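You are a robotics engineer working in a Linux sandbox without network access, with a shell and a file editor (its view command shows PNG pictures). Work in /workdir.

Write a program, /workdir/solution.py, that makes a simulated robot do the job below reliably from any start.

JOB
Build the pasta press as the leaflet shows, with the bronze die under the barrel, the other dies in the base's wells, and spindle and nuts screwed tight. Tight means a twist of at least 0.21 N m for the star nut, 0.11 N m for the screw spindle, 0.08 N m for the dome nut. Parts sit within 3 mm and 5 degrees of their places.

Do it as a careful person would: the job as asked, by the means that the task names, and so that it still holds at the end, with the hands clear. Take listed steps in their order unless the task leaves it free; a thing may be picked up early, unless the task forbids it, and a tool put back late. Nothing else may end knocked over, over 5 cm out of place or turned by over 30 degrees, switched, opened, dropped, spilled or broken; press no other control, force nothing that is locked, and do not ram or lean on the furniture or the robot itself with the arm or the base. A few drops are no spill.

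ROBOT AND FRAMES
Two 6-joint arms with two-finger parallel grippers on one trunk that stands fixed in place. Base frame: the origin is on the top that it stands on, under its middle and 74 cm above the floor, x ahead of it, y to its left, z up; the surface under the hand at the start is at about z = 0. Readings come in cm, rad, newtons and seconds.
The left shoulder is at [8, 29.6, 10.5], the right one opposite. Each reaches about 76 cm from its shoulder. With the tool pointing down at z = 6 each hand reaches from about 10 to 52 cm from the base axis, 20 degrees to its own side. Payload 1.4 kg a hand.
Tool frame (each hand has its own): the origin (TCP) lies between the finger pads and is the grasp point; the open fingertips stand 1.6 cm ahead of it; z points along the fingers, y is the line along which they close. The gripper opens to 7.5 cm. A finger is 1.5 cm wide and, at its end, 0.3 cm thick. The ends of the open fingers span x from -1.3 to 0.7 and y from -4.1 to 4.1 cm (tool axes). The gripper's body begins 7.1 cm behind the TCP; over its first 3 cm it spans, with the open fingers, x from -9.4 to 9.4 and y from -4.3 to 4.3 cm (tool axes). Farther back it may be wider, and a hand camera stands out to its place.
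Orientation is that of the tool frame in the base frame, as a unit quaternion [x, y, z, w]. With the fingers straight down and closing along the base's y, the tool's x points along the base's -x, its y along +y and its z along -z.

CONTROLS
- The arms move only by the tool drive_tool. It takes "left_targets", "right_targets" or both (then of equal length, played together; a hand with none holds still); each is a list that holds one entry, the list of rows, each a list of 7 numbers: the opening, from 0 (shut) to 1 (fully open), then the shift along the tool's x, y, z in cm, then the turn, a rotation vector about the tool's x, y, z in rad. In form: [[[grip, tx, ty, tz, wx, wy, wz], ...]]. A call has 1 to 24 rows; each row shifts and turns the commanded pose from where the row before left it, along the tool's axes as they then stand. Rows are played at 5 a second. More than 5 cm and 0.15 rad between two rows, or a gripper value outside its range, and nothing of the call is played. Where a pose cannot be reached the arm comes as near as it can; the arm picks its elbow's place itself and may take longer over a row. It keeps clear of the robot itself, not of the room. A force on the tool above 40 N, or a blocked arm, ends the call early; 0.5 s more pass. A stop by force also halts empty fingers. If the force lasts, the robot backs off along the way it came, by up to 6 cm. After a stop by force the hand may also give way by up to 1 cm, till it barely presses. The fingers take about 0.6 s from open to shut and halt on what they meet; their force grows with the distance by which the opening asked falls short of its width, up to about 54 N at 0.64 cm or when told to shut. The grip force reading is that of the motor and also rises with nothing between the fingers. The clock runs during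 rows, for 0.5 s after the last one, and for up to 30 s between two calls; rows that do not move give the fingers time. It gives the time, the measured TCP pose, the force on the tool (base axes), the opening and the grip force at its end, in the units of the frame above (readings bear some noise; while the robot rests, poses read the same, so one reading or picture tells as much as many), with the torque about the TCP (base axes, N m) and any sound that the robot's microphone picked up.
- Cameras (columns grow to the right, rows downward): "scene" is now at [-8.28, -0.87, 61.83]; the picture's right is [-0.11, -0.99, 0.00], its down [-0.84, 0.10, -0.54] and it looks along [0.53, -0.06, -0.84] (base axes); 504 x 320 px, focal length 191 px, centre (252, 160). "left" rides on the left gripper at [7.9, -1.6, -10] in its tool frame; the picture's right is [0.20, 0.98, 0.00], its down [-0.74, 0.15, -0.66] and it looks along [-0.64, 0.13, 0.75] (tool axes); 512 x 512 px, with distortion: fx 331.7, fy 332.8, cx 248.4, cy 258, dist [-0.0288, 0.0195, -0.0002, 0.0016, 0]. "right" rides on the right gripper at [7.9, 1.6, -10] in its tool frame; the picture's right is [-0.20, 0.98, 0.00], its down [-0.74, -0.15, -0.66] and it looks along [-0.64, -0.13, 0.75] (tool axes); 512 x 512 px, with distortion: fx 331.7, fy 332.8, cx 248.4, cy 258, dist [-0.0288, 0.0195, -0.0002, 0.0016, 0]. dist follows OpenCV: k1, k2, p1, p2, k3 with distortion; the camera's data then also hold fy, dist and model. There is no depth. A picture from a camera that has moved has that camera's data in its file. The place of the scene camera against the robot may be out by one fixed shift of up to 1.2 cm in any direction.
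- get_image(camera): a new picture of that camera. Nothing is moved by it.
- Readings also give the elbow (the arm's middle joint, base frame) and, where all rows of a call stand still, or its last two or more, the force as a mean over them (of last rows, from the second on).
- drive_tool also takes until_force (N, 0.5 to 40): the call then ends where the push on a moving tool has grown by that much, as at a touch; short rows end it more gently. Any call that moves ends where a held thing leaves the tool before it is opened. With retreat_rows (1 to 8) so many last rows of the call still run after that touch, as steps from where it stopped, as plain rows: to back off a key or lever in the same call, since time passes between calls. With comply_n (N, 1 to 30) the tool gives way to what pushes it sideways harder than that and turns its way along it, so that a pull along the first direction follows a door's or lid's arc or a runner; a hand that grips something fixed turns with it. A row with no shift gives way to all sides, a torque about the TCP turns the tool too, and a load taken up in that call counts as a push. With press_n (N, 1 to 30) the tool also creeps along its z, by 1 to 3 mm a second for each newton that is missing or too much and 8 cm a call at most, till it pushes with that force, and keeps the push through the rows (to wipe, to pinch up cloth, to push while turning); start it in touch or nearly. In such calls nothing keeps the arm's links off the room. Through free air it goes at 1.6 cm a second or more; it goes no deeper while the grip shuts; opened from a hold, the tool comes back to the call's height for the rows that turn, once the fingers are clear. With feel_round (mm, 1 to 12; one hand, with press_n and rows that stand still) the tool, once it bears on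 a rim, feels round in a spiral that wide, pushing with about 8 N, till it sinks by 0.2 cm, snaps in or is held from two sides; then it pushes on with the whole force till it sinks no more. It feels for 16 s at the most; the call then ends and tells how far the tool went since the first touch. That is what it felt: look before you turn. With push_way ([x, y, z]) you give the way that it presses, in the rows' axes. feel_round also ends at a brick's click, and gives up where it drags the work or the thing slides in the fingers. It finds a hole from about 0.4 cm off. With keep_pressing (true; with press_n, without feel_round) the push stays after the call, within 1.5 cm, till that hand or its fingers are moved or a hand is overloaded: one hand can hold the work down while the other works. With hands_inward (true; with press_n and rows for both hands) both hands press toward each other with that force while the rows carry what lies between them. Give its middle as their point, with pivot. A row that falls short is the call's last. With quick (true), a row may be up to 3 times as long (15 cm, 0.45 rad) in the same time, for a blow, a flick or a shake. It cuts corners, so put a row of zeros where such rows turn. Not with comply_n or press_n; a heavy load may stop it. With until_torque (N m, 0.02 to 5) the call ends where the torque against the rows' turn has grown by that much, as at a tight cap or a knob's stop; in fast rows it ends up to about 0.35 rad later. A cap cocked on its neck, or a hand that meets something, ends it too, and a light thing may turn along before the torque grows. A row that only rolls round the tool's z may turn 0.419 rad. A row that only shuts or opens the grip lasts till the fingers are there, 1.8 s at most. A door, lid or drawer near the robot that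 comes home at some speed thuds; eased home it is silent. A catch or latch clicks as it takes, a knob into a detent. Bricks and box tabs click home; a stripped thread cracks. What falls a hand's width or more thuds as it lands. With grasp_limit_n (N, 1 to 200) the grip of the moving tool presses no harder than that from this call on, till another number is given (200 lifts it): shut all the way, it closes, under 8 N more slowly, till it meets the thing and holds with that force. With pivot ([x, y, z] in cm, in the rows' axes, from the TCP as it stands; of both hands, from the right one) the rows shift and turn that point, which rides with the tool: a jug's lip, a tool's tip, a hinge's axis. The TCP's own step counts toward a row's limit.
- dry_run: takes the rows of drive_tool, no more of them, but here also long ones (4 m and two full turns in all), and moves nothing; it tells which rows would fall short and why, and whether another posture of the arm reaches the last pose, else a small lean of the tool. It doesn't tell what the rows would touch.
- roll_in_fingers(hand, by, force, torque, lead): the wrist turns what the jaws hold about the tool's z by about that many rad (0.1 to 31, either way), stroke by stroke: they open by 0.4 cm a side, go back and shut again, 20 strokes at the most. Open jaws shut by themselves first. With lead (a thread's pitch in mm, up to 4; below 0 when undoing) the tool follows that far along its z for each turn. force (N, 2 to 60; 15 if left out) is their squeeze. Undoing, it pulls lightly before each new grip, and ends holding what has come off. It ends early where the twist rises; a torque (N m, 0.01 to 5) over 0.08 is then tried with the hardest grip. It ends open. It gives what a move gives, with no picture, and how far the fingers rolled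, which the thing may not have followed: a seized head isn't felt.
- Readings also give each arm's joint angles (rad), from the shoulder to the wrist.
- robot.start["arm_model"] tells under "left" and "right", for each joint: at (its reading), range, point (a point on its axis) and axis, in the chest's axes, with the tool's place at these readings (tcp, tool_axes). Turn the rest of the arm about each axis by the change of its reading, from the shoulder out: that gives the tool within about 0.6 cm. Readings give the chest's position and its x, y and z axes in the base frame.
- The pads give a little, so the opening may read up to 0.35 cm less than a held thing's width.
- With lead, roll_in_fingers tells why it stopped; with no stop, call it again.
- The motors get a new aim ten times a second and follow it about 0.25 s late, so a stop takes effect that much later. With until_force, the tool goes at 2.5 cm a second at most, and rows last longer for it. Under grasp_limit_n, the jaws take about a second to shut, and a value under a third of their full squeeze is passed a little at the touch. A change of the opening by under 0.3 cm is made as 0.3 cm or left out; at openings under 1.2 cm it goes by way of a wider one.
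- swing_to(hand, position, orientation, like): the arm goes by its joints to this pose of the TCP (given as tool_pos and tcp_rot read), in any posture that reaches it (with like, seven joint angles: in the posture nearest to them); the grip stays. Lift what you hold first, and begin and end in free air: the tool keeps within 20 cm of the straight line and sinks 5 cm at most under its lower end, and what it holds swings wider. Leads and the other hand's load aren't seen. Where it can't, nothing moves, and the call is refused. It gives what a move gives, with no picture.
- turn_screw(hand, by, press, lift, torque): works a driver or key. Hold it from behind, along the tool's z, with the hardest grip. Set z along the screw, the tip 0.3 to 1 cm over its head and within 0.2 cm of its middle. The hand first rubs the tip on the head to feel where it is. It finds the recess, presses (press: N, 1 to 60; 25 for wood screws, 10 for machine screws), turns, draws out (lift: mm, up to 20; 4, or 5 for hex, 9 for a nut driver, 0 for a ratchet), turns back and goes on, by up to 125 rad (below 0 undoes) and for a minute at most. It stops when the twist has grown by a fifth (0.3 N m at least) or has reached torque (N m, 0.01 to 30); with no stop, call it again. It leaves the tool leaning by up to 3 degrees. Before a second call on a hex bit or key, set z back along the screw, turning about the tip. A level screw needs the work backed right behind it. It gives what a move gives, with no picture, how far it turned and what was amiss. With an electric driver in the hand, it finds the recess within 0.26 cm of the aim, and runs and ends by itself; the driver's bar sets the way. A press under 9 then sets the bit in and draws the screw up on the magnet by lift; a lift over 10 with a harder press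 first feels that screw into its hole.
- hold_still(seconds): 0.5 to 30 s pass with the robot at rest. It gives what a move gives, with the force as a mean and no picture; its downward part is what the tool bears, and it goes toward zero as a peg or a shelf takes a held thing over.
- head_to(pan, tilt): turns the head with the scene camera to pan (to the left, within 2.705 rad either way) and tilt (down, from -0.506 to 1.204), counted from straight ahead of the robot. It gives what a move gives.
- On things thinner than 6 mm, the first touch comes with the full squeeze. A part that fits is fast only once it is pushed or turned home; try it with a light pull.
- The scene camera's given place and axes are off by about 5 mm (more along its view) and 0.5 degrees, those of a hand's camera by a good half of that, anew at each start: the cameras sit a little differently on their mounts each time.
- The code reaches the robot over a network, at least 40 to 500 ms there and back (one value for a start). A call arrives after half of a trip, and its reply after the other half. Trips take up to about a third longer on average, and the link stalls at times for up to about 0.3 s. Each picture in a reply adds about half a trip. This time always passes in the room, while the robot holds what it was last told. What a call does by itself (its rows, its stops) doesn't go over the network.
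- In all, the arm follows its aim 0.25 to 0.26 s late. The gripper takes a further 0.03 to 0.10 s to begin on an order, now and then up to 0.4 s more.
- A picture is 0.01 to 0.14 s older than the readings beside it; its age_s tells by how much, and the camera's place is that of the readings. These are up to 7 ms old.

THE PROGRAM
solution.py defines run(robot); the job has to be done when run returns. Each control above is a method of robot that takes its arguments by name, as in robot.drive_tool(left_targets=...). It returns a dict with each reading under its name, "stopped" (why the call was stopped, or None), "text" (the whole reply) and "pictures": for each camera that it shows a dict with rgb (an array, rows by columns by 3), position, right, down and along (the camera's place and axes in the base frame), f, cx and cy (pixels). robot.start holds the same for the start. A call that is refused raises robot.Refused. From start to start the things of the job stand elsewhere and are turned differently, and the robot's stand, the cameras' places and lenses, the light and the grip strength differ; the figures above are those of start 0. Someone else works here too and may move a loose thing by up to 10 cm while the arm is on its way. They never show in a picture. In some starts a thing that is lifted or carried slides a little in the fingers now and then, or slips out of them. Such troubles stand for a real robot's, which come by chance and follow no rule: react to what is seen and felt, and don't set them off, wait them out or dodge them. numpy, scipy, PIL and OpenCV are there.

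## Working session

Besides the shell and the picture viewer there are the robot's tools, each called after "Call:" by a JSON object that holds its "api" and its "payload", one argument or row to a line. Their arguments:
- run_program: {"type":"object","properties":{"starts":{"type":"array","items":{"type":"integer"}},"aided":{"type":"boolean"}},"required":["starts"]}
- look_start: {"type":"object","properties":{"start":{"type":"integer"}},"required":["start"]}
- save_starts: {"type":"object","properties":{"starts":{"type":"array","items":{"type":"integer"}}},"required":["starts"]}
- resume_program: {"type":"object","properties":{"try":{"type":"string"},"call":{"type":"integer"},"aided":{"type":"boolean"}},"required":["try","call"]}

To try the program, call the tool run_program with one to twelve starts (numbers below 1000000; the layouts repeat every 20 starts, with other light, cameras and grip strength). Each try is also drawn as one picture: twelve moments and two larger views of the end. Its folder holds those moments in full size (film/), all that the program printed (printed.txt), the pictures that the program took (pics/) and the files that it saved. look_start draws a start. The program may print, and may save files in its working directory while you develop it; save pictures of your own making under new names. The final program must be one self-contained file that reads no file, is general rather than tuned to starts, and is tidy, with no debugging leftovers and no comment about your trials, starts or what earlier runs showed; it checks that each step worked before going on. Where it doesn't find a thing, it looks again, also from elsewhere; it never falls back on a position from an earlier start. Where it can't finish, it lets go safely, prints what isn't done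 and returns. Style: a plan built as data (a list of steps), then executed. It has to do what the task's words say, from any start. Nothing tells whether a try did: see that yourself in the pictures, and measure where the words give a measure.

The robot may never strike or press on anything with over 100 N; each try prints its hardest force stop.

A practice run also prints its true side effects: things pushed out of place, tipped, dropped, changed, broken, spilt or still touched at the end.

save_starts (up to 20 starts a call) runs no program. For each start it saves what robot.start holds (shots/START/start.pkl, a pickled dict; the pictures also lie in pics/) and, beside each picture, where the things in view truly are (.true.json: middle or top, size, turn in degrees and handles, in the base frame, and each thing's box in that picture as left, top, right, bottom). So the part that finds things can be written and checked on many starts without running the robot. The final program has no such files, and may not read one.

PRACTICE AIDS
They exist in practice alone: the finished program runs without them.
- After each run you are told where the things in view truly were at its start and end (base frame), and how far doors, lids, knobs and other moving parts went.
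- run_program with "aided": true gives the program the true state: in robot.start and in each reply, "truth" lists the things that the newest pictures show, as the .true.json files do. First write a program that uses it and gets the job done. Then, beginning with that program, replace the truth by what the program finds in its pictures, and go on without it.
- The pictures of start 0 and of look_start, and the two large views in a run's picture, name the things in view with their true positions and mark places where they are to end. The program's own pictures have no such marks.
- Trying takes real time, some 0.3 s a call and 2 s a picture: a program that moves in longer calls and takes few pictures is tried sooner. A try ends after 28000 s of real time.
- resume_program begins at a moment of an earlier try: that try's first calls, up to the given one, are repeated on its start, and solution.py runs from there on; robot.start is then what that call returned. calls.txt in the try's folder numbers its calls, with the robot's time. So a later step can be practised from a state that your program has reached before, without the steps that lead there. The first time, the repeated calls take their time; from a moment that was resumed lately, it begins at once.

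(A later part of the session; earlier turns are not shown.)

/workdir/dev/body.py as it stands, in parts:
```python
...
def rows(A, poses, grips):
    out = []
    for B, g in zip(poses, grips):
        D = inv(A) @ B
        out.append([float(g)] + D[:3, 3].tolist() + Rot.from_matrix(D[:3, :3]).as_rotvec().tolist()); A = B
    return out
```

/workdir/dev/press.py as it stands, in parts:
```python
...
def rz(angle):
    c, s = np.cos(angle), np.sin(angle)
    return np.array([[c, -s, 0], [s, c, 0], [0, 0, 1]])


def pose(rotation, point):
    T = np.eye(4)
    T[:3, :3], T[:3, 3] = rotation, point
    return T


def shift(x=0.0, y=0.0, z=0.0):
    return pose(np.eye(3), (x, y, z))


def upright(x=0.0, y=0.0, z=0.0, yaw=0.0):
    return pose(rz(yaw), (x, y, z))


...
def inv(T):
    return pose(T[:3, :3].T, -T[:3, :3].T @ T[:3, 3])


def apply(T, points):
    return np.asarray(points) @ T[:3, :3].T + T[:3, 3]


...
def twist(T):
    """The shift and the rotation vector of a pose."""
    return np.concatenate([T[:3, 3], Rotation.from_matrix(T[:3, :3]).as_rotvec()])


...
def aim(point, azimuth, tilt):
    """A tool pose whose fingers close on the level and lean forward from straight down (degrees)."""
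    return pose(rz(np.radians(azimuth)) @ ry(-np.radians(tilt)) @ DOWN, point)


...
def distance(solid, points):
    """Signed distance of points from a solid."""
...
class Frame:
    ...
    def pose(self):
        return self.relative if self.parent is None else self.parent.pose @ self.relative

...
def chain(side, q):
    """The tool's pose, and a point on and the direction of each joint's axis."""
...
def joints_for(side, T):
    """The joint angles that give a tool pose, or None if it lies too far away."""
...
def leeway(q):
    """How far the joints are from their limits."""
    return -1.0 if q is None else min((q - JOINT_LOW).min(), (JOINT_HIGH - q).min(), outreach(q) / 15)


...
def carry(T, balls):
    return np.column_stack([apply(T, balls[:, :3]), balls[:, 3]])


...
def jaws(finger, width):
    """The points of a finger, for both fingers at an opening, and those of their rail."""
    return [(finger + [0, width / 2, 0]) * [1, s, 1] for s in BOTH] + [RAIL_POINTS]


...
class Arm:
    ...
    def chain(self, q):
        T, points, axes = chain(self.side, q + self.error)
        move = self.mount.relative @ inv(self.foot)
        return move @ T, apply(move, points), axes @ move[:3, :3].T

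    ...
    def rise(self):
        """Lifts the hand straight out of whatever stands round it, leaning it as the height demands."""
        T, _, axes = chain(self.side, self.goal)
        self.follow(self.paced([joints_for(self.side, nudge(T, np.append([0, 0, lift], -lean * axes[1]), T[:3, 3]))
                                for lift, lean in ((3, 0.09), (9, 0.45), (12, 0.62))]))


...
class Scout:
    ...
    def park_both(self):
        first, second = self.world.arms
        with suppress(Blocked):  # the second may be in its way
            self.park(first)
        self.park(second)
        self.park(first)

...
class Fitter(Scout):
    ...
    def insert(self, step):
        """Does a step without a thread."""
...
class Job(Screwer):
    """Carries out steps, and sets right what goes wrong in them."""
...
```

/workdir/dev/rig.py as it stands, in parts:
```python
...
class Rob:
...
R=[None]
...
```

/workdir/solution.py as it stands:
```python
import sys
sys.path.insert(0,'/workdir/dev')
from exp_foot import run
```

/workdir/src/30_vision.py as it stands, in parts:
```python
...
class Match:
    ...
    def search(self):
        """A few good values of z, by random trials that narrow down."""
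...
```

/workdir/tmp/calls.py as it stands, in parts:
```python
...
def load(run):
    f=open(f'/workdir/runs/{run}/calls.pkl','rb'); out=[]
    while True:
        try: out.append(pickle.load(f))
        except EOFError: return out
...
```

```bash
cd /workdir && cat > dev/probe3.py <<'E'
from rig import *
def run(robot):
    rob=R[0]=Rob(robot); job=Job(rob); rob.job=job; w=job.world; out=[]
    for a in w.arms: a.rise()
    job.park_both(); rng=np.random.default_rng(2); k=0; t0=time.time()
    while k<300 and time.time()-t0<150:
        a=w.arms[k%2]; foot=a.foot[:3,3]*[1,1,0]
        ang=np.radians(rng.uniform(-85,85)); u=rz(ang)[:,0]
        z=rng.choice([1.5,1.5,3,5,7,8,9,10,11,12,14,16]); p=foot+[0,0,z]; tilt=rng.choice([-10,-20,-20,-30,-40])
        az=np.degrees(ang)+rng.uniform(-75,75)
        Ts=[aim(p+r*u,az,tilt) for r in (19,11,5)]; qs=[joints_for(a.side,T) for T in Ts]
        if min(leeway(q) for q in qs[:2])<.05: continue
        width=rng.choice([3.0,4.5,4.85,6.4]); at=a.command; rows=[]
        for T in [chain(a.side,q)[0] for q in np.linspace(a.goal,qs[0],9)[1:]]+[aim(p+r*u,az,tilt) for r in np.arange(18,3,-1)]:
            rows.append([width/7.5]+twist(inv(at)@T).tolist()); at=T
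        try: r=robot.dry_run(**{a.name+'_targets':[rows]})
        except robot.Refused as e: r={'text':str(e)}
        out.append((a.name,True,p,u,az,tilt,width,r['text'],a.partner.q)); k+=1
    print(k,time.time()-t0,[a.width for a in w.arms])
    pickle.dump(out,open('probe.pkl','wb'))
E
python3 build.py probe3 && cat solution.py
```

```text
import sys
sys.path.insert(0,'/workdir/dev')
from probe3 import run
```

Call:
{"api": "run_program", "payload": {
  "starts": [523],
  "aided": true
}}

```text
start 523: the program ran to its end; ended at 105 s after 224 calls; force stops 0; side effects: none; picture: runs/039_start523/film.png
truly, at the start (base frame, cm): press base middle [27.6, 7.8, 10.8], turned -89.0 degrees; short pillar middle [43.6, 37.1, 3.6], turned -78.0 degrees; long pillar middle [42.5, 42.5, 5.6], turned -78.0 degrees; short pillar middle [45.8, 26.4, 3.6], turned -78.0 degrees; long pillar middle [44.7, 31.7, 5.6], turned -78.0 degrees; die plate middle [24.4, -11.8, 0.7], turned -94.0 degrees; crosshead bar middle [28.8, 31.4, 1.1], turned -92.0 degrees; bronze die middle [43.5, 4.7, 0.7], turned -78.0 degrees; white die middle [37.0, -6.7, 0.7], turned -98.0 degrees; steel die middle [34.5, 51.4, 0.7], turned -59.0 degrees; brass barrel middle [36.0, -21.7, 3.1], turned -96.0 degrees; nylon piston middle [15.3, -26.6, 2.5], turned -76.0 degrees; hand wheel middle [34.0, -35.3, 1.2], turned -80.0 degrees; star nut middle [25.3, 49.1, 1.0], turned -118.0 degrees; screw spindle middle [38.9, 27.8, 6.8], turned -78.0 degrees; dome nut middle [15.8, -20.4, 1.0], turned -82.0 degrees
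truly, at the end (base frame, cm): press base middle [27.6, 7.8, 10.8], turned -89.0 degrees; short pillar middle [43.6, 37.1, 3.6], turned -78.0 degrees; long pillar middle [42.5, 42.5, 5.6], turned -78.0 degrees; short pillar middle [45.8, 26.4, 3.6], turned -78.0 degrees; long pillar middle [44.7, 31.7, 5.6], turned -78.0 degrees; die plate middle [24.4, -11.8, 0.7], turned -94.0 degrees; crosshead bar middle [28.8, 31.4, 1.1], turned -92.0 degrees; bronze die middle [43.5, 4.7, 0.7], turned -78.0 degrees; white die middle [37.0, -6.7, 0.7], turned -98.0 degrees; steel die middle [34.5, 51.4, 0.7], turned -59.0 degrees; brass barrel middle [36.0, -21.7, 3.1], turned -96.0 degrees; nylon piston middle [15.3, -26.6, 2.5], turned -76.0 degrees; hand wheel middle [34.0, -35.3, 1.2], turned -80.0 degrees; star nut middle [25.3, 49.1, 1.0], turned -118.0 degrees; screw spindle middle [38.9, 27.8, 6.8], turned -78.0 degrees; dome nut middle [15.8, -20.4, 1.0], turned -82.0 degrees
220 150.4411165714264 [7.5, 7.5]
```

```bash
cd /workdir/tmp && cat > foot4.py <<'E'
from looks import *
import re,collections
D=[]; c=collections.Counter()
for run,r0 in (('039_start523',18),('028_start140',16)):
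  for name,own,p,u,az,tilt,width,text,oq in pickle.load(open(f'../runs/{run}/probe.pkl','rb')):
    side=SIDES[name]; m=re.search(r'\(row (\d+): ([^;]*); short by ([\d.]+)',text)
    c[run,m[2] if m else text[:40]]+=1
    if not m or not own: continue
    row,why,short=int(m[1]),m[2],float(m[3]); r=r0+1-(row-8)+short
    if row<=9 or 'meet' not in why: continue
    T=aim(p+r*u,az,tilt); q=joints_for(side,T)
    if q is None: continue
    D.append(dict(why=why,side=side,T=T,q=q,width=width,p=p,r=r,u=u,tilt=tilt,az=az,short=short,oq=oq))
def balls(d):
    L=np.vstack([np.insert(np.vstack(jaws(HULL_POINTS,d['width'])),3,0,1),HAND_BALLS*[1,d['side'],1,1]]); return L,carry(d['T'],L)
if __name__=='__main__':
  print(c)
  for d in sorted(D,key=lambda d:(d['why'],d['p'][2])):
    side,q=d['side'],d['q']; L,B=balls(d); foot=shift(6,-30*side); sh=foot@upright(yaw=side*q[0]); out=[]
    for frame,solid in zip((foot,sh,sh@pose(ry(q[1]),(2,0,10.5)),foot),GUARDS+(SOLE,)):
        g=distance(solid,apply(inv(frame),B[:,:3]))-B[:,3]
        if solid is SOLE: g[:-1]=9
        k=g.argmin(); out.append((g[k],L[k,:3].round(0),(B[k,:3]-[6,-30*side,0])*[1,-side,1]))
    g=[o[0] for o in out]; k=int(np.argmin(g))
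    print(d['why'][-9:],d['p'][2],'t',d['tilt'],'ang %4.0f'%(-side*np.degrees(np.arctan2(d['u'][1],d['u'][0]))),'r %.1f'%d['r'],'w',d['width'],np.round(g,1),'<<<' if min(g)>.9 else '   ',out[k][1],out[k][2].round(1))
E
python3 foot4.py
```

```text
Counter({('039_start523', "the arm would meet the robot's body"): 220, ('028_start140', "the arm would meet the robot's body"): 97, ('028_start140', 'the arm would meet the other arm'): 73})
ot's body 1.0 t 10 ang   39 r 12.0 w 4.1 [2.  3.  0.8 2.9]     [ 0. -4. -9.] [ 5.5  4.7 10.1]
ot's body 1.0 t 10 ang  -93 r 14.9 w 4.1 [0.6 3.3 3.1 5.9]     [ 1. -5. -6.] [  2.  -10.7   6.6]
ot's body 1.0 t 0 ang   28 r 13.0 w 3.5 [ 4.2  0.5 -0.4  6.1]     [  9.  -2. -11.] [ 6.6 -1.3 11.9]
ot's body 1.0 t 10 ang  -72 r 12.4 w 4.1 [-0.2  2.   1.7  4.4]     [ 1. -2. -5.] [ 3.3 -9.2  5.8]
ot's body 1.0 t 20 ang  -24 r 12.9 w 6.4 [2.2 3.5 1.  1.5] <<< [ 0. -4. -9.] [ 6.2 -4.4  9.6]
ot's body 1.5 t -20 ang  -41 r 6.8 w 4.5 [0.2 2.  0.1 7.4]     [ 1.  5. -7.] [6.2 0.6 8.5]
ot's body 1.5 t -40 ang  -17 r 5.8 w 4.85 [-0.6  2.9 -0.3  9. ]     [ 1. -3.  2.] [ 2.9 -0.1  0.7]
ot's body 1.5 t -40 ang   19 r 8.5 w 3.0 [ 2.5  5.7 -0.1  9. ]     [  9.  -2. -11.] [ 8.9  1.3 15.4]
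ot's body 1.5 t -20 ang   43 r 10.7 w 3.0 [ 1.5  3.4 -0.5  8.8]     [  9.  -2. -11.] [ 7.1  2.5 14.7]
ot's body 1.5 t -10 ang    9 r 14.5 w 4.5 [6.5 3.6 0.5 8.1]     [  9.  -2. -11.] [ 7.5  3.2 13.7]
ot's body 1.5 t -30 ang   83 r 14.7 w 6.4 [0.9 8.5 6.4 8.3] <<< [ 1. -4.  2.] [ 0.6 11.   0.5]
ot's body 1.5 t -20 ang   19 r 10.3 w 4.5 [1.8 4.3 1.7 9. ] <<< [ 1.  5. -6.] [5.1 5.3 7.3]
ot's body 1.5 t -30 ang   -7 r 7.8 w 6.4 [0.6 2.6 0.6 9. ]     [ 1.  6. -6.] [4.4 4.2 7. ]
ot's body 1.5 t -40 ang  -19 r 6.1 w 3.0 [ 0.3  3.7 -0.8  9. ]     [  9.   2. -11.] [ 6.6 -3.6 15.4]
ot's body 1.5 t -20 ang   21 r 13.1 w 4.85 [7. 5. 1. 9.] <<< [  9.  -2. -11.] [ 8.3  2.  14.7]
ot's body 1.5 t -10 ang  -10 r 8.0 w 4.85 [ 1.6  1.5 -0.2  6.6]     [ 1. -5. -7.] [5.2 2.9 8.6]
ot's body 1.5 t -40 ang  -69 r 8.0 w 4.85 [-0.9  4.6  0.5  8.2]     [1. 2. 1.] [ 0.9 -9.2  1.3]
ot's body 1.5 t -10 ang  -80 r 11.5 w 6.4 [-0.   2.6  2.2  6.7]     [ 1. -3.  2.] [ 3.5 -8.3  0.1]
ot's body 1.5 t -40 ang    5 r 9.1 w 4.85 [3.4 5.9 0.  9. ]     [  9.   2. -11.] [ 9.  -0.9 15.4]
ot's body 1.5 t -20 ang   19 r 10.4 w 4.85 [3.2 2.4 1.  8.1] <<< [ 1.  5. -6.] [ 6.7 -0.8  7.3]
ot's body 1.5 t -30 ang   36 r 13.0 w 6.4 [0.3 5.8 3.9 9. ]     [-2.  6. -6.] [ 3.7 10.3  5.6]
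ot's body 1.5 t -40 ang   26 r 10.1 w 3.0 [ 3.4  5.3 -0.3  9. ]     [  9.  -2. -11.] [ 8.7  2.7 15.4]
ot's body 1.5 t -20 ang  -34 r 12.4 w 4.5 [4.4 4.6 0.6 8.1]     [  9.   2. -11.] [ 5.6 -6.  14.7]
ot's body 1.5 t -10 ang  -70 r 16.3 w 6.4 [1.1 6.6 5.4 9. ] <<< [ 1. -6. -5.] [  1.9 -11.2   6.6]
ot's body 1.5 t -20 ang  -76 r 12.0 w 4.5 [-0.5  5.3  4.   7.4]     [1. 2. 1.] [ 3.  -9.2  1. ]
ot's body 1.5 t -30 ang    7 r 10.9 w 6.4 [ 3.8  4.1 -0.   9. ]     [  9.  -2. -11.] [ 8.2  1.8 15.3]
ot's body 1.5 t -30 ang   20 r 8.1 w 6.4 [ 0.6  3.6 -0.7  9. ]     [  9.  -2. -11.] [ 7.4  0.1 15.3]
ot's body 1.5 t -20 ang   69 r 11.9 w 6.4 [0.7 3.3 0.2 7.4]     [  9.  -2. -11.] [ 0.6  8.  14.7]
ot's body 1.5 t -10 ang   29 r 11.8 w 4.85 [0.9 4.3 1.2 9. ] <<< [-5. -5. -6.] [ 4.4 10.3  6.4]
ot's body 1.5 t -30 ang  -10 r 11.3 w 4.85 [4.7 5.1 0.2 9. ]     [  9.  -2. -11.] [ 8.4 -1.7 15.3]
ot's body 1.5 t -10 ang   64 r 10.5 w 4.5 [0.6 1.  0.7 6.4]     [1. 2. 2.] [4.1 7.1 0.1]
ot's body 1.5 t -20 ang   13 r 12.8 w 4.85 [6.9 4.3 0.3 9. ]     [  9.   2. -11.] [ 7.7  3.  14.7]
ot's body 1.5 t -20 ang  -51 r 10.1 w 4.5 [ 0.5  3.  -1.   7.4]     [  9.  -2. -11.] [ 1.7 -6.8 14.7]
ot's body 1.5 t -20 ang   26 r 11.6 w 4.85 [1.4 4.9 2.2 9. ] <<< [-4. -5. -6.] [ 4.9 10.   5.8]
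ot's body 1.5 t -10 ang  -67 r 8.7 w 6.4 [ 0.1  1.8 -0.3  6.6]     [ 1. -6. -7.] [ 5.6 -2.6  8.6]
ot's body 1.5 t -20 ang  -35 r 13.0 w 6.4 [3.9 5.  0.9 8.3] <<< [  9.   2. -11.] [ 6.1 -5.8 14.7]
ot's body 1.5 t -20 ang   11 r 7.9 w 4.85 [1.5 2.  0.2 8.2]     [  9.   2. -11.] [ 5.8 -2.8 14.7]
ot's body 1.5 t -20 ang   61 r 10.2 w 4.5 [0.3 2.2 0.9 7.4]     [1. 3. 2.] [3.8 6.4 0.3]
ot's body 1.5 t -10 ang  -66 r 14.5 w 3.0 [1.8 3.6 1.3 7.6] <<< [  9.  -2. -11.] [ 6.5 -6.4 13.7]
ot's body 1.5 t -20 ang    7 r 11.5 w 4.5 [5.3 3.  0.2 8.7]     [  9.   2. -11.] [ 7.   3.3 14.7]
ot's body 1.5 t -20 ang   16 r 12.5 w 4.85 [6.3 3.9 0.1 8.8]     [  9.  -2. -11.] [ 7.3  3.8 14.7]
ot's body 1.5 t -20 ang  -49 r 7.0 w 4.85 [-0.3  1.9  0.4  7.4]     [ 1. -3.  1.] [ 3.2 -8.   1. ]
ot's body 1.5 t -40 ang   69 r 9.6 w 6.4 [ 0.4  5.6 -0.2  8.5]     [  9.   2. -11.] [ 4.7  7.6 15.4]
ot's body 1.5 t -30 ang   36 r 12.0 w 3.0 [1.8 6.6 4.1 9. ] <<< [-0.  4. -6.] [ 5.3 10.3  6.4]
ot's body 1.5 t -20 ang   43 r 10.7 w 3.0 [2.8 2.4 0.7 7.5]     [  9.  -2. -11.] [ 3.1  6.8 14.7]
ot's body 1.5 t -20 ang   54 r 9.7 w 3.0 [0.7 2.1 1.  7.4]     [1. 2. 2.] [4.2 6.3 0.3]
ot's body 1.5 t -30 ang   -2 r 9.9 w 3.0 [ 4.9  4.8 -0.1  9. ]     [  9.  -2. -11.] [ 7.9 -2.1 15.3]
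ot's body 1.5 t -20 ang   -5 r 9.9 w 4.5 [ 4.6  2.9 -0.9  8.2]     [  9.   2. -11.] [ 6.  -3.5 14.7]
ot's body 1.5 t -10 ang   79 r 13.6 w 4.5 [0.7 2.8 0.1 6.4]     [  9.  -2. -11.] [-1.3  7.7 13.7]
ot's body 1.5 t -40 ang  -16 r 8.8 w 4.85 [2.6 5.9 0.  9. ]     [  9.   2. -11.] [ 8.2 -4.1 15.4]
ot's body 1.5 t -20 ang  -42 r 13.2 w 4.5 [1.2 4.2 2.3 9. ] <<< [-1. -5. -6.] [  4.6 -10.2   6.8]
ot's body 1.5 t -10 ang  -11 r 8.7 w 6.4 [3.  1.  0.4 6.5]     [  6.   1. -12.] [ 5.1 -4.3 13.9]
ot's body 1.5 t -10 ang  -83 r 14.4 w 6.4 [-0.   6.8  4.4  6.9]     [ 1.  4. -1.] [  3.3 -10.1   3. ]
ot's body 1.5 t -10 ang  -24 r 13.4 w 4.5 [4.5 2.6 0.1 8.3]     [  9.   2. -11.] [ 7.8 -0.2 13.7]
ot's body 1.5 t -30 ang    8 r 7.1 w 4.85 [ 0.8  3.  -0.7  9. ]     [  9.  -2. -11.] [ 6.5 -1.6 15.3]
ot's body 1.5 t -20 ang   -6 r 13.0 w 3.0 [7.6 4.7 0.7 9. ]     [  9.   2. -11.] [ 8.2 -1.  14.7]
ot's body 1.5 t -10 ang   -8 r 13.7 w 4.85 [6.5 2.9 0.  8.2]     [  9.  -2. -11.] [ 7.6  1.6 13.7]
ot's body 1.5 t -30 ang  -35 r 7.6 w 4.85 [0.3 2.6 0.6 8.5]     [ 1. -3.  2.] [ 3.8 -2.5  0.5]
ot's body 1.5 t -40 ang   31 r 9.7 w 4.85 [1.4 6.3 1.3 9. ] <<< [  9.  -2. -11.] [10.   4.6 15.4]
ot's body 1.5 t -20 ang  -52 r 13.1 w 3.0 [2.4 5.  1.  7.7] <<< [  9.   2. -11.] [ 4.3 -7.4 14.7]
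ot's body 1.5 t -20 ang  -59 r 8.7 w 6.4 [-0.3  2.7  0.3  7.4]     [1. 4. 2.] [ 3.2 -4.   0.3]
ot's body 1.5 t -10 ang   24 r 11.0 w 4.5 [3.6 1.8 1.1 6.7] <<< [ 1.  5. -7.] [7.2 0.5 8.6]
ot's body 1.5 t -20 ang   13 r 11.4 w 4.5 [ 5.5  3.9 -0.2  9. ]     [  9.  -2. -11.] [ 7.7 -0.7 14.7]
ot's body 1.5 t -40 ang  -59 r 7.4 w 6.4 [-1.   2.7  1.3  8.4]     [1. 4. 1.] [ 2.5 -2.7  1.3]
ot's body 1.5 t -10 ang  -43 r 13.6 w 6.4 [0.7 3.  2.  9. ]     [-0.  6. -5.] [ 4.2 -9.6  6.5]
ot's body 1.5 t -30 ang  -37 r 10.5 w 4.85 [2.1 5.2 0.2 8.7]     [  9.  -2. -11.] [ 5.7 -6.3 15.3]
ot's body 1.5 t -10 ang  -46 r 10.0 w 4.85 [2.  3.2 0.5 6.4]     [ 1.  5. -7.] [ 6.3 -2.2  8.6]
ot's body 1.5 t -40 ang   79 r 15.3 w 4.5 [1.9 8.6 7.3 8.4] <<< [ 1. -3.  2.] [ 3.  12.   0.7]
ot's body 1.5 t -20 ang  -58 r 8.3 w 4.85 [-1.   2.1  0.2  7.4]     [ 1. -3.  1.] [ 2.4 -9.   1. ]
ot's body 1.5 t -40 ang   -1 r 6.2 w 3.0 [ 0.5  3.9 -1.   9. ]     [  9.  -2. -11.] [ 7.4 -1.4 15.4]
ot's body 1.5 t -20 ang  -39 r 13.2 w 3.0 [1.9 4.3 2.6 9. ] <<< [-2.  4. -6.] [  5.3 -10.9   6.5]
ot's body 1.5 t -20 ang   10 r 11.4 w 3.0 [5.6 2.9 0.3 8.6]     [  9.  -2. -11.] [ 6.8  3.7 14.7]
ot's body 2.0 t 20 ang  -61 r 16.2 w 3.5 [1.7 5.3 4.  9. ] <<< [-0. -4. -5.] [  5.  -10.8   6.8]
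ot's body 3.0 t -20 ang  -65 r 14.7 w 4.85 [1.1 6.4 2.8 9. ] <<< [1. 3. 1.] [  4.  -11.2   2.5]
ot's body 3.0 t -10 ang  -18 r 12.0 w 3.0 [5.  5.  1.7 9. ] <<< [ 1. -4. -6.] [ 8. -1.  9.]
ot's body 3.0 t -10 ang  -31 r 14.5 w 6.4 [5.1 4.6 0.8 9. ]     [  9.  -2. -11.] [ 6.7 -3.7 15.2]
ot's body 3.0 t -30 ang  -46 r 7.0 w 3.0 [-0.   2.8  0.7  9. ]     [ 1. -2.  2.] [ 3.5 -3.3  2. ]
ot's body 3.0 t -20 ang  -41 r 7.7 w 4.85 [0.8 2.8 0.1 8.9]     [ 1.  5. -5.] [ 6.1 -0.2  8.1]
ot's body 3.0 t -40 ang   74 r 14.1 w 6.4 [-0.3  6.6  3.   9. ]     [1. 4. 1.] [3.2 9.7 2.8]
ot's body 3.0 t -40 ang  -37 r 10.5 w 3.0 [2.6 6.8 0.8 9. ]     [  9.  -2. -11.] [ 7.1 -7.4 16.9]
ot's body 3.0 t -10 ang  -69 r 9.1 w 4.85 [-0.3  3.2  0.1  8.1]     [1. 2. 2.] [ 3.2 -5.9  1.6]
ot's body 3.0 t -30 ang  -74 r 13.0 w 6.4 [-0.1  7.   4.7  9. ]     [ 1. -3.  2.] [ 3.4 -9.   2. ]
ot's body 3.0 t -10 ang  -48 r 11.6 w 3.0 [2.9 5.  1.7 7.9] <<< [ 1.  4. -6.] [ 6.6 -4.4  9. ]
ot's body 3.0 t -20 ang  -57 r 10.5 w 4.85 [0.6 4.  1.1 8.9]     [ 1. -3.  2.] [ 4.1 -6.3  1.8]
ot's body 3.0 t -30 ang    9 r 10.3 w 6.4 [ 4.5  5.8 -0.3  9. ]     [  9.   2. -11.] [ 7.7  0.5 16.8]
ot's body 3.0 t -20 ang   22 r 12.5 w 4.5 [6.7 5.4 0.5 9. ]     [  9.  -2. -11.] [ 7.3  2.5 16.2]
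ot's body 3.0 t -30 ang   45 r 11.6 w 4.5 [0.9 7.1 2.  9. ] <<< [ 1. -4. -4.] [ 4.4 10.3  6.5]
ot's body 3.0 t -10 ang  -40 r 11.7 w 4.85 [ 3.4  3.1 -0.9  7.9]     [  9.   2. -11.] [ 2.2 -6.1 15.2]
ot's body 3.0 t -10 ang   62 r 14.3 w 4.85 [0.7 6.6 5.4 9. ]     [ 1.  4. -1.] [ 3.5 10.8  4.5]
ot's body 3.0 t -40 ang  -10 r 9.7 w 6.4 [ 1.9  3.9 -0.8  9. ]     [  9.  -2. -11.] [ 8.1 -2.6 16.9]
ot's body 3.0 t -20 ang   19 r 11.1 w 4.5 [ 4.8  4.7 -0.3  9. ]     [  9.   2. -11.] [ 7.2  0.1 16.2]
ot's body 3.0 t -10 ang  -47 r 14.5 w 6.4 [2.9 4.6 0.8 8.6]     [  9.  -2. -11.] [ 5.5 -5.3 15.2]
ot's body 3.0 t -30 ang   27 r 9.7 w 4.5 [2.5 3.5 0.3 9. ]     [  9.   2. -11.] [ 6.   4.4 16.8]
ot's body 3.0 t -10 ang   12 r 12.9 w 6.4 [ 7.   3.8 -0.1  9. ]     [  9.  -2. -11.] [ 7.  -1.2 15.2]
ot's body 3.0 t -40 ang  -34 r 6.4 w 3.0 [ 0.2  3.1 -0.7  9. ]     [  9.  -2. -11.] [ 5.8 -5.2 16.9]
ot's body 3.0 t -40 ang   71 r 12.4 w 4.85 [0.2 8.4 2.6 9. ]     [1. 2. 2.] [ 1.5 10.3  2.2]
ot's body 3.0 t -40 ang   46 r 9.5 w 3.0 [ 0.9  3.2 -0.1  9. ]     [  9.  -2. -11.] [ 6.1  5.2 16.9]
ot's body 3.0 t -20 ang   32 r 11.0 w 6.4 [1.  5.2 2.9 9. ] <<< [ 1. -5. -4.] [4.4 7.3 6.7]
ot's body 4.0 t 20 ang  -17 r 12.0 w 5.5 [ 3.   2.1 -0.6  4. ]     [ 1.  5. -7.] [ 6.3  0.  10.4]
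ot's body 4.0 t 10 ang  -26 r 13.3 w 5.5 [2.8 4.8 1.1 9. ] <<< [ 1. -5. -6.] [ 7.6 -2.3  9.6]
ot's body 4.0 t 0 ang  -93 r 15.4 w 4.1 [1.6 5.5 4.8 8.5] <<< [ 1.  4. -3.] [ -1.8 -11.7   6.9]
ot's body 4.0 t 10 ang   93 r 16.0 w 6.4 [0.9 7.  3.6 9. ] <<< [ 1. -5. -3.] [-0.  11.   6.7]
ot's body 4.0 t 0 ang  -77 r 13.4 w 6.4 [ 2.4  2.7 -0.8  7.6]     [  9.  -2. -11.] [-2.  -5.8 14.9]
ot's body 4.0 t 10 ang   80 r 15.8 w 4.1 [1.7 7.9 4.5 9. ] <<< [ 1.  4. -4.] [ 1.7 11.5  7.4]
ot's body 4.0 t 10 ang  -91 r 13.9 w 5.5 [0.2 0.9 0.3 6.5]     [ 1. -4. -3.] [ -2.9 -10.1   6.7]
ot's body 4.0 t 10 ang  -68 r 15.4 w 5.5 [0.5 6.9 3.4 9. ]     [-1.  4. -3.] [  3.7 -10.4   6.9]
ot's body 4.0 t 0 ang   17 r 12.0 w 6.4 [4.2 2.9 0.8 7.8]     [ 1. -6. -5.] [ 7.2 -0.2  9.1]
ot's body 4.0 t 10 ang    4 r 12.5 w 4.1 [5.  1.5 1.2 6.2] <<< [ 1.  5. -6.] [ 7.8 -0.9  9.6]
ot's body 5.0 t -40 ang   -7 r 8.4 w 4.5 [2.  2.7 1.2 9. ] <<< [  9.  -2. -11.] [ 9.7 -2.1 18.9]
ot's body 5.0 t -40 ang   33 r 9.1 w 6.4 [ 2.3  3.6 -0.6  9. ]     [  9.  -2. -11.] [ 7.8  3.2 18.9]
ot's body 5.0 t -20 ang   41 r 11.2 w 4.5 [1.6 6.5 1.5 9. ] <<< [  9.   2. -11.] [ 8.7  2.6 18.2]
ot's body 5.0 t -20 ang  -67 r 11.5 w 6.4 [0.9 5.5 2.8 9. ]     [ 1. -3.  2.] [ 4.4 -7.2  3.8]
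ot's body 5.0 t -40 ang   54 r 13.1 w 4.85 [0.6 6.8 4.3 9. ]     [ 1. -4. -1.] [ 4.  10.2  6.6]
ot's body 5.0 t -10 ang  -34 r 8.4 w 4.85 [2.3 3.4 0.  9. ]     [ 1.  4. -4.] [ 6.4 -0.4  8.7]
ot's body 5.0 t -30 ang  -30 r 8.2 w 4.85 [1.4 2.6 0.6 9. ]     [ 1.  4. -2.] [ 6.1 -0.4  7.2]
ot's body 5.0 t -40 ang  -39 r 11.7 w 3.0 [2.  5.4 0.8 9. ]     [  9.   2. -11.] [ 7.4 -7.6 18.9]
ot's body 5.0 t -20 ang   84 r 13.8 w 4.85 [0.7 7.3 1.8 9. ]     [ 1. -4. -1.] [ 3.4 10.7  6.6]
ot's body 5.0 t -20 ang    4 r 9.9 w 3.0 [ 4.9  5.9 -0.8  9. ]     [  9.   2. -11.] [ 5.8 -1.8 18.2]
ot's body 5.0 t -30 ang   27 r 10.4 w 4.5 [3.1 3.4 1.  9. ] <<< [  9.  -2. -11.] [ 6.6  4.8 18.8]
ot's body 5.0 t -30 ang  -36 r 10.7 w 6.4 [2.  3.  0.7 9. ]     [ 1.  5. -2.] [ 6.3 -2.3  7.2]
ot's body 5.0 t -30 ang  -77 r 11.1 w 3.0 [-0.8  6.6  1.5  9. ]     [1. 2. 2.] [ 2.7 -8.8  4. ]
ot's body 5.0 t -20 ang   53 r 11.0 w 6.4 [ 0.7  6.2 -0.4  9. ]     [  9.   2. -11.] [ 4.   4.8 18.2]
ot's body 5.0 t -30 ang  -72 r 11.7 w 6.4 [1.2 7.6 1.3 9. ] <<< [1. 3. 2.] [  0.1 -11.3   4. ]
ot's body 5.0 t -10 ang  -12 r 8.7 w 3.0 [ 3.8  4.4 -0.7  9. ]     [  9.   2. -11.] [ 2.2 -4.5 17.2]
ot's body 5.0 t -30 ang   76 r 10.5 w 3.0 [-0.4  6.2  0.1  9. ]     [ 1. -2.  2.] [3.1 8.2 4. ]
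ot's body 5.0 t -20 ang  -14 r 10.9 w 4.85 [4.1 4.4 1.5 9. ] <<< [ 1.  4. -3.] [7.6 0.2 8. ]
ot's body 5.0 t -40 ang  -71 r 14.2 w 4.5 [0.5 7.2 5.7 9. ]     [1. 3. 2.] [  3.6 -10.6   4.2]
ot's body 5.0 t -20 ang   49 r 11.0 w 3.0 [ 1.7  6.3 -0.3  9. ]     [  9.   2. -11.] [ 4.8  4.2 18.2]
ot's body 5.0 t -10 ang  -61 r 14.5 w 3.0 [1.6 6.6 4.5 9. ] <<< [ 0.  3. -2.] [  4.4 -11.2   7.1]
ot's body 7.0 t -20 ang   31 r 9.4 w 4.5 [ 2.7  3.7 -0.8  9. ]     [  9.  -2. -11.] [ 3.3  4.4 20.2]
ot's body 7.0 t -30 ang   -2 r 9.2 w 6.4 [ 2.3  3.3 -0.8  9. ]     [  9.   2. -11.] [ 6.5 -0.1 20.8]
ot's body 7.0 t -10 ang  -16 r 10.1 w 4.5 [3.2 4.5 0.3 9. ]     [  9.  -2. -11.] [ 5.4  2.6 19.2]
ot's body 7.0 t -10 ang   57 r 11.8 w 4.85 [ 0.8  6.7 -0.1  9. ]     [  9.  -2. -11.] [ 3.4  3.7 19.2]
ot's body 7.0 t -30 ang   -4 r 9.5 w 3.0 [3.7 3.5 1.2 9. ] <<< [ 1. -2.  0.] [7.3 0.3 7.3]
ot's body 7.0 t -20 ang  -27 r 11.5 w 3.0 [4.7 4.9 2.  9. ] <<< [ 1. -3. -1.] [ 8.2 -3.4  8.6]
ot's body 7.0 t -10 ang  -59 r 11.6 w 3.0 [ 0.3  6.7 -0.2  9. ]     [  9.   2. -11.] [ 1.4 -4.8 19.2]
ot's body 7.0 t -20 ang  -41 r 11.5 w 4.5 [2.2 6.  0.3 9. ]     [  9.  -2. -11.] [ 6.4 -3.4 20.2]
ot's body 7.0 t -30 ang  -32 r 10.1 w 4.5 [1.3 3.4 0.2 9. ]     [  9.  -2. -11.] [ 6.9 -3.3 20.8]
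ot's body 7.0 t -40 ang  -63 r 11.7 w 6.4 [0.3 3.9 2.1 9. ]     [1. 3. 2.] [ 3.8 -7.2  6.2]
ot's body 7.0 t -20 ang   41 r 10.0 w 3.0 [ 2.5  5.4 -0.6  9. ]     [  9.   2. -11.] [ 3.7  3.8 20.2]
ot's body 7.0 t -30 ang  -55 r 11.3 w 4.5 [0.8 3.4 1.6 9. ]     [1. 3. 2.] [ 4.3 -7.3  6. ]
ot's body 7.0 t -20 ang   55 r 13.1 w 3.0 [1.7 7.3 4.6 9. ] <<< [-1.  2.  0.] [ 5.1 10.8  6.6]
ot's body 7.0 t -30 ang   31 r 9.3 w 6.4 [ 2.   2.8 -0.8  9. ]     [  9.  -2. -11.] [ 5.5  3.9 20.8]
ot's body 7.0 t -10 ang   20 r 11.1 w 4.85 [ 5.4  6.2 -0.7  9. ]     [  9.  -2. -11.] [ 3.6  3.6 19.2]
ot's body 7.0 t -20 ang    8 r 10.3 w 6.4 [2.9 3.6 0.7 9. ]     [ 1. -4. -1.] [6.2 2.8 7.9]
ot's body 7.0 t -20 ang  -65 r 8.8 w 3.0 [-0.9  3.7  1.   9. ]     [ 0. -2.  2.] [ 2.5 -9.2  5.6]
ot's body 7.0 t -20 ang   -5 r 11.1 w 6.4 [3.6 3.6 0.6 9. ]     [ 1.  4. -1.] [ 6.9 -1.8  7.9]
ot's body 7.0 t -20 ang   -7 r 7.0 w 4.85 [ 1.8  2.6 -1.5  9. ]     [  9.  -2. -11.] [ 3.  -3.4 20.2]
ot's body 7.0 t -20 ang   19 r 8.1 w 4.5 [1.4 3.1 0.4 9. ]     [ 1. -3. -1.] [4.8 4.2 7.9]
ot's body 7.0 t -20 ang    5 r 11.3 w 3.0 [5.4 4.6 1.8 9. ] <<< [ 1.  3. -1.] [8.6 0.2 8.6]
ot's body 7.0 t -30 ang  -51 r 12.9 w 4.85 [1.  6.1 2.1 9. ] <<< [-1.  3. -1.] [  4.3 -10.5   6.8]
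ot's body 7.0 t -20 ang   15 r 10.2 w 6.4 [3.1 3.5 0.6 9. ]     [ 1.  4. -1.] [ 6.7 -0.2  7.9]
ot's body 7.0 t -10 ang   28 r 11.4 w 3.0 [3.6 5.1 1.8 9. ] <<< [ 1. -3. -2.] [7.1 4.7 9.2]
ot's body 7.0 t -30 ang  -20 r 9.2 w 4.5 [ 2.4  4.4 -0.5  9. ]     [  9.  -2. -11.] [ 6.  -2.9 20.8]
ot's body 7.0 t -20 ang  -52 r 12.8 w 4.85 [0.4 5.5 2.6 9. ]     [-3.  3. -1.] [  3.6 -10.4   6.7]
ot's body 7.0 t -20 ang   42 r 10.0 w 6.4 [ 0.8  6.  -0.4  9. ]     [  9.   2. -11.] [ 5.2  2.5 20.2]
ot's body 7.0 t -10 ang   37 r 11.8 w 6.4 [ 3.6  6.7 -0.2  9. ]     [  9.  -2. -11.] [ 4.2  2.6 19.2]
ot's body 7.0 t 0 ang  -31 r 12.1 w 4.1 [3.7 5.  1.9 9. ] <<< [ 1.  4. -3.] [ 6.8 -4.9  9.9]
ot's body 7.0 t 0 ang   50 r 14.0 w 3.5 [3.7 5.5 0.3 9. ]     [  9.  -2. -11.] [ 4.2  3.3 17.9]
ot's body 7.0 t 10 ang   12 r 12.6 w 4.1 [6.7 3.4 0.2 8.9]     [  9.   2. -11.] [ 2.1  5.6 16.2]
ot's body 7.0 t 20 ang   -8 r 11.6 w 6.4 [ 4.1  1.7 -0.2  7. ]     [ 1.  5. -4.] [ 5.9 -3.3 10.8]
ot's body 8.0 t -20 ang   13 r 11.0 w 4.85 [4.3 3.9 0.9 9. ]     [1. 3. 0.] [7.7 1.4 8.2]
ot's body 8.0 t -20 ang   25 r 8.9 w 6.4 [ 2.   4.9 -0.7  9. ]     [  9.  -2. -11.] [ 4.9  0.2 21.2]
ot's body 8.0 t -30 ang  -20 r 10.4 w 4.85 [2.8 3.1 0.8 9. ]     [1. 3. 0.] [ 6.5 -3.2  8.3]
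ot's body 8.0 t -40 ang   40 r 9.8 w 4.5 [ 1.9  2.8 -0.1  9. ]     [  9.  -2. -11.] [ 7.3  4.6 21.9]
ot's body 8.0 t -10 ang   74 r 7.5 w 3.0 [-0.1  3.3 -0.8  9. ]     [  9.   2. -11.] [ 4.4  0.7 20.2]
ot's body 8.0 t -10 ang   26 r 11.2 w 4.5 [3.6 4.6 1.3 9. ] <<< [ 1. -3. -1.] [6.8 4.3 8.8]
ot's body 8.0 t -10 ang   45 r 10.7 w 3.0 [1.7 5.  1.7 9. ] <<< [ 1. -2. -1.] [5.3 6.4 8.8]
ot's body 8.0 t -30 ang  -64 r 9.4 w 3.0 [-0.2  3.8 -0.5  9. ]     [  9.   2. -11.] [ 3.3 -5.9 21.8]
ot's body 8.0 t -20 ang   42 r 10.9 w 4.85 [2.4 3.9 0.8 9. ]     [ 1. -3.  0.] [6.1 4.7 8.2]
ot's body 8.0 t -20 ang   28 r 9.8 w 6.4 [ 3.3  5.2 -0.4  9. ]     [  9.   2. -11.] [ 4.6  2.1 21.2]
ot's body 8.0 t -30 ang   72 r 10.2 w 4.5 [-0.2  3.1  0.8  9. ]     [-1. -2.  2.] [3.3 7.5 6.3]
ot's body 8.0 t -10 ang  -53 r 10.1 w 3.0 [ 0.7  5.6 -0.9  9. ]     [  9.   2. -11.] [ 3.6 -1.6 20.2]
ot's body 8.0 t -20 ang  -19 r 6.8 w 6.4 [ 1.6  2.4 -1.7  9. ]     [  9.   2. -11.] [ 1.9 -3.6 21.2]
ot's body 8.0 t -20 ang    2 r 9.4 w 4.5 [ 3.3  3.9 -0.8  9. ]     [  9.  -2. -11.] [ 4.9  1.9 21.2]
ot's body 8.0 t -20 ang  -73 r 8.0 w 6.4 [-0.1  3.1 -0.1  9. ]     [-1.  3.  2.] [ 0.  -9.9  6.4]
ot's body 8.0 t -20 ang    6 r 8.1 w 6.4 [1.5 3.  0.1 9. ]     [ 1. -4.  0.] [5.1 3.6 8.2]
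ot's body 8.0 t -20 ang   55 r 11.3 w 4.5 [0.2 4.1 1.3 9. ]     [-2.  3.  1.] [3.5 8.5 6.7]
ot's body 8.0 t -40 ang   18 r 10.4 w 4.5 [2.7 2.6 1.2 9. ] <<< [ 1.  3. -1.] [6.6 3.3 9. ]
ot's body 8.0 t -10 ang   38 r 9.9 w 4.85 [2.9 4.3 0.3 9. ]     [  9.   2. -11.] [ 0.9  5.7 20.2]
ot's body 8.0 t -30 ang   -2 r 9.1 w 4.85 [ 2.8  3.4 -0.6  9. ]     [  9.  -2. -11.] [ 6.4 -0.1 21.8]
ot's body 8.0 t -40 ang  -41 r 10.1 w 3.0 [2.1 3.  1.7 9. ] <<< [ 1. -2. -1.] [ 6.5 -4.5  9. ]
ot's body 8.0 t -10 ang    1 r 10.4 w 3.0 [4.9 5.  0.9 9. ]     [  9.  -2. -11.] [ 4.9  4.2 20.2]
ot's body 9.0 t -20 ang  -76 r 7.9 w 4.5 [ 0.8  3.3 -0.2  9. ]     [  9.  -2. -11.] [-2.1 -5.2 22.2]
ot's body 9.0 t -20 ang   68 r 8.9 w 3.0 [ 0.8  4.2 -0.7  9. ]     [  9.   2. -11.] [ 0.9  4.2 22.2]
ot's body 9.0 t -20 ang  -79 r 9.0 w 3.0 [ 0.8  4.3 -0.6  9. ]     [  9.   2. -11.] [ 1.4 -4.1 22.2]
ot's body 9.0 t -20 ang    8 r 10.4 w 4.85 [4.1 3.9 0.8 9. ]     [ 1. -3.  2.] [7.4 0.7 7.8]
ot's body 9.0 t -10 ang  -30 r 10.8 w 4.5 [3.3 4.5 1.1 9. ] <<< [1. 3. 0.] [ 6.4 -4.6  9. ]
ot's body 9.0 t -20 ang  -59 r 7.0 w 6.4 [ 0.8  2.6 -1.2  9. ]     [  9.  -2. -11.] [-0.8 -4.1 22.2]
ot's body 9.0 t -20 ang  -38 r 9.1 w 3.0 [ 2.1  4.2 -0.6  9. ]     [  9.  -2. -11.] [ 4.2 -1.8 22.2]
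ot's body 9.0 t -20 ang   27 r 9.1 w 6.4 [ 3.6  4.  -0.6  9. ]     [  9.  -2. -11.] [ 3.6  2.5 22.2]
ot's body 9.0 t -20 ang    2 r 9.5 w 6.4 [ 3.1  3.7 -0.4  9. ]     [  9.   2. -11.] [ 5.   1.9 22.2]
ot's body 9.0 t -10 ang  -83 r 10.1 w 4.85 [ 0.9  5.7 -0.5  9. ]     [  9.   2. -11.] [ 1.  -3.1 21.2]
ot's body 9.0 t -10 ang   50 r 11.1 w 4.85 [2.2 4.3 1.  9. ] <<< [1. 3. 0.] [5.4 5.7 9. ]
ot's body 9.0 t -20 ang   72 r 8.4 w 6.4 [ 0.8  4.3 -0.6  9. ]     [  9.  -2. -11.] [ 3.1  3.2 22.2]
ot's body 9.0 t -20 ang    4 r 11.1 w 4.85 [4.8 3.7 1.1 9. ] <<< [ 1. -3. -1.] [7.6 1.  9.9]
ot's body 9.0 t -30 ang   12 r 10.2 w 4.5 [3.9 3.8 1.1 9. ] <<< [ 1. -3.  2.] [7.1 1.9 8. ]
ot's body 9.0 t -30 ang  -22 r 10.5 w 3.0 [4.3 3.6 1.8 9. ] <<< [ 1. -2. -1.] [ 7.8 -2.4  9.9]
ot's body 9.0 t -10 ang   49 r 11.1 w 4.85 [1.5 4.4 1.1 9. ] <<< [1. 3. 0.] [4.8 6.3 9. ]
ot's body 9.0 t -10 ang   23 r 9.9 w 6.4 [ 3.6  6.2 -0.5  9. ]     [  9.  -2. -11.] [ 3.7 -0.4 21.2]
ot's body 9.0 t -10 ang  -38 r 10.8 w 6.4 [3.2 4.2 0.9 9. ]     [ 1. -4.  0.] [ 6.5 -3.2  9. ]
ot's body 9.0 t -20 ang   41 r 9.3 w 4.5 [ 2.   4.7 -0.4  9. ]     [  9.  -2. -11.] [ 3.4  3.  22.2]
ot's body 9.0 t -10 ang   77 r 9.8 w 6.4 [ 1.2  5.2 -0.7  9. ]     [  9.   2. -11.] [-0.2  3.1 21.2]
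ot's body 9.0 t -20 ang  -51 r 9.0 w 4.5 [ 0.8  5.  -0.4  9. ]     [  9.   2. -11.] [ 1.6 -4.6 22.2]
ot's body 9.0 t -20 ang  -25 r 9.8 w 4.5 [3.6 4.1 1.  9. ] <<< [ 1. -3.  2.] [ 6.9 -2.2  7.8]
ot's body 9.0 t -40 ang  -40 r 10.5 w 4.85 [2.6 2.7 1.1 9. ] <<< [ 1. -3. -1.] [ 6.3 -3.9 10. ]
ot's body 9.0 t 0 ang  -21 r 10.0 w 6.4 [2.6 4.  0.1 9. ]     [  9.   2. -11.] [ 3.9  3.4 19.9]
ot's body 9.0 t 0 ang   88 r 11.6 w 3.5 [0.9 4.7 1.6 9. ] <<< [0. 2. 2.] [0.2 9.8 7.4]
ot's body 9.0 t 10 ang   46 r 11.0 w 5.5 [3.4 3.9 0.8 9. ]     [ 1.  4. -1.] [ 6.1  4.1 10.2]
ot's body 9.0 t 20 ang   39 r 11.0 w 3.5 [4.6 3.9 0.8 9. ]     [ 1.  3. -2.] [ 6.6  4.  10.7]
ot's body 9.0 t 0 ang  -36 r 11.5 w 4.1 [4.2 5.  1.8 9. ] <<< [ 1.  3. -1.] [ 7.2 -4.5  9.7]
ot's body 10.0 t -20 ang  -62 r 10.6 w 4.5 [1.8 4.2 1.1 9. ] <<< [1. 3. 2.] [ 3.4 -7.   8.8]
ot's body 10.0 t -20 ang   24 r 8.9 w 4.85 [2.9 4.  0.9 9. ] <<< [1. 3. 2.] [5.2 4.3 8.8]
ot's body 10.0 t -10 ang  -45 r 9.3 w 4.85 [2.8 4.3 0.8 9. ]     [1. 3. 2.] [ 6.1 -3.7  8.6]
ot's body 10.0 t -10 ang    1 r 9.7 w 3.0 [ 5.6  5.9 -0.2  9. ]     [  9.   2. -11.] [ 2.9 -1.2 22.2]
ot's body 10.0 t -10 ang   61 r 7.7 w 4.5 [ 1.9  3.4 -0.4  9. ]     [  9.   2. -11.] [ 4.4 -0.1 22.2]
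ot's body 10.0 t -10 ang   20 r 10.1 w 6.4 [4.1 4.2 0.8 9. ]     [ 1. -4.  2.] [7.  0.8 8.6]
ot's body 10.0 t -20 ang   85 r 9.4 w 6.4 [1.8 4.  1.  9. ] <<< [1. 4. 2.] [-1.6  6.6  8.8]
ot's body 10.0 t -20 ang  -32 r 8.8 w 3.0 [ 3.   4.7 -0.2  9. ]     [  9.   2. -11.] [ 2.9 -3.3 23.2]
ot's body 10.0 t -30 ang   74 r 10.7 w 4.5 [1.8 3.6 1.4 9. ] <<< [1. 3. 1.] [1.9 7.5 9.6]
ot's body 10.0 t -20 ang    2 r 8.9 w 6.4 [ 3.6  3.8 -0.3  9. ]     [  9.   2. -11.] [ 4.2  0.9 23.2]
ot's body 10.0 t -20 ang  -44 r 8.3 w 4.5 [2.3 3.7 0.3 9. ]     [  9.  -2. -11.] [ 1.2 -5.8 23.2]
ot's body 10.0 t -20 ang   -1 r 7.4 w 3.0 [ 3.3  3.2 -0.6  9. ]     [  9.  -2. -11.] [ 3.5 -2.8 23.2]
ot's body 10.0 t -10 ang   17 r 10.4 w 6.4 [3.5 4.4 1.  9. ] <<< [1. 4. 2.] [6.3 3.7 8.6]
ot's body 10.0 t -10 ang  -76 r 10.7 w 6.4 [1.9 3.7 0.4 9. ]     [1. 4. 2.] [ 1.1 -7.1  8.6]
ot's body 10.0 t -20 ang  -59 r 10.4 w 3.0 [1.8 4.6 1.3 9. ] <<< [  9.  -2. -11.] [ 5.7 -4.1 23.2]
ot's body 10.0 t -10 ang  -76 r 8.0 w 4.85 [ 1.9  3.6 -0.1  9. ]     [  9.   2. -11.] [-3.4 -3.4 22.2]
ot's body 10.0 t -10 ang  -18 r 10.2 w 6.4 [3.3 4.  0.6 9. ]     [ 1. -4.  2.] [ 6.1 -3.4  8.6]
ot's body 10.0 t -10 ang  -85 r 8.6 w 3.0 [ 1.9  4.8 -0.7  9. ]     [  9.  -2. -11.] [-1.8 -2.2 22.2]
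ot's body 10.0 t -20 ang   15 r 7.8 w 4.5 [ 3.1  3.8 -0.6  9. ]     [  9.   2. -11.] [ 3.8 -1.  23.2]
ot's body 10.0 t -10 ang  -75 r 9.7 w 4.5 [ 1.9  5.7 -0.3  9. ]     [  9.   2. -11.] [ 0.1 -2.9 22.2]
ot's body 10.0 t -20 ang   12 r 9.7 w 4.5 [4.  4.4 1.3 9. ] <<< [ 1. -3.  2.] [6.8 2.6 8.8]
ot's body 10.0 t -10 ang   15 r 8.9 w 4.5 [3.3 4.  0.5 9. ]     [1. 3. 2.] [6.1 3.2 8.6]
ot's body 11.0 t -10 ang   33 r 10.6 w 6.4 [4.3 4.  0.8 9. ]     [ 1. -4.  2.] [6.5 3.  9.6]
ot's body 11.0 t -20 ang   33 r 10.3 w 4.85 [4.6 4.3 1.2 9. ] <<< [  9.  -2. -11.] [ 3.9  5.3 24.2]
ot's body 11.0 t -20 ang  -67 r 10.6 w 6.4 [2.8 3.  0.4 9. ]     [1. 4. 1.] [ 2.3 -6.4 10.5]
ot's body 11.0 t -10 ang  -83 r 7.4 w 3.0 [ 2.9  3.4 -0.5  9. ]     [  9.   2. -11.] [-3.1 -1.8 23.2]
ot's body 11.0 t -10 ang   60 r 9.7 w 4.85 [3.  4.7 0.2 9. ]     [  9.  -2. -11.] [-0.7  4.3 23.2]
ot's body 11.0 t -20 ang   17 r 10.5 w 3.0 [5.5 4.2 1.8 9. ] <<< [ 1. -2.  2.] [7.9 2.7 9.8]
ot's body 11.0 t -10 ang  -40 r 10.8 w 4.85 [4.4 4.9 1.7 9. ] <<< [ 1. -3.  2.] [ 6.6 -4.6  9.6]
ot's body 11.0 t -10 ang   59 r 10.6 w 4.5 [3.3 4.7 1.5 9. ] <<< [1. 3. 2.] [4.6 6.5 9.6]
ot's body 12.0 t -10 ang   27 r 9.5 w 4.5 [4.7 4.5 1.6 9. ] <<< [ 1. -3.  2.] [ 5.8  4.5 10.6]
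ot's body 12.0 t -10 ang   45 r 10.9 w 4.85 [4.1 4.5 1.6 9. ] <<< [1. 3. 2.] [ 5.5  5.9 10.6]
ot's body 12.0 t 20 ang    5 r 12.4 w 4.1 [ 9.2  6.5 -0.2  9. ]     [  9.   2. -11.] [ 0.3  1.3 19.3]
```

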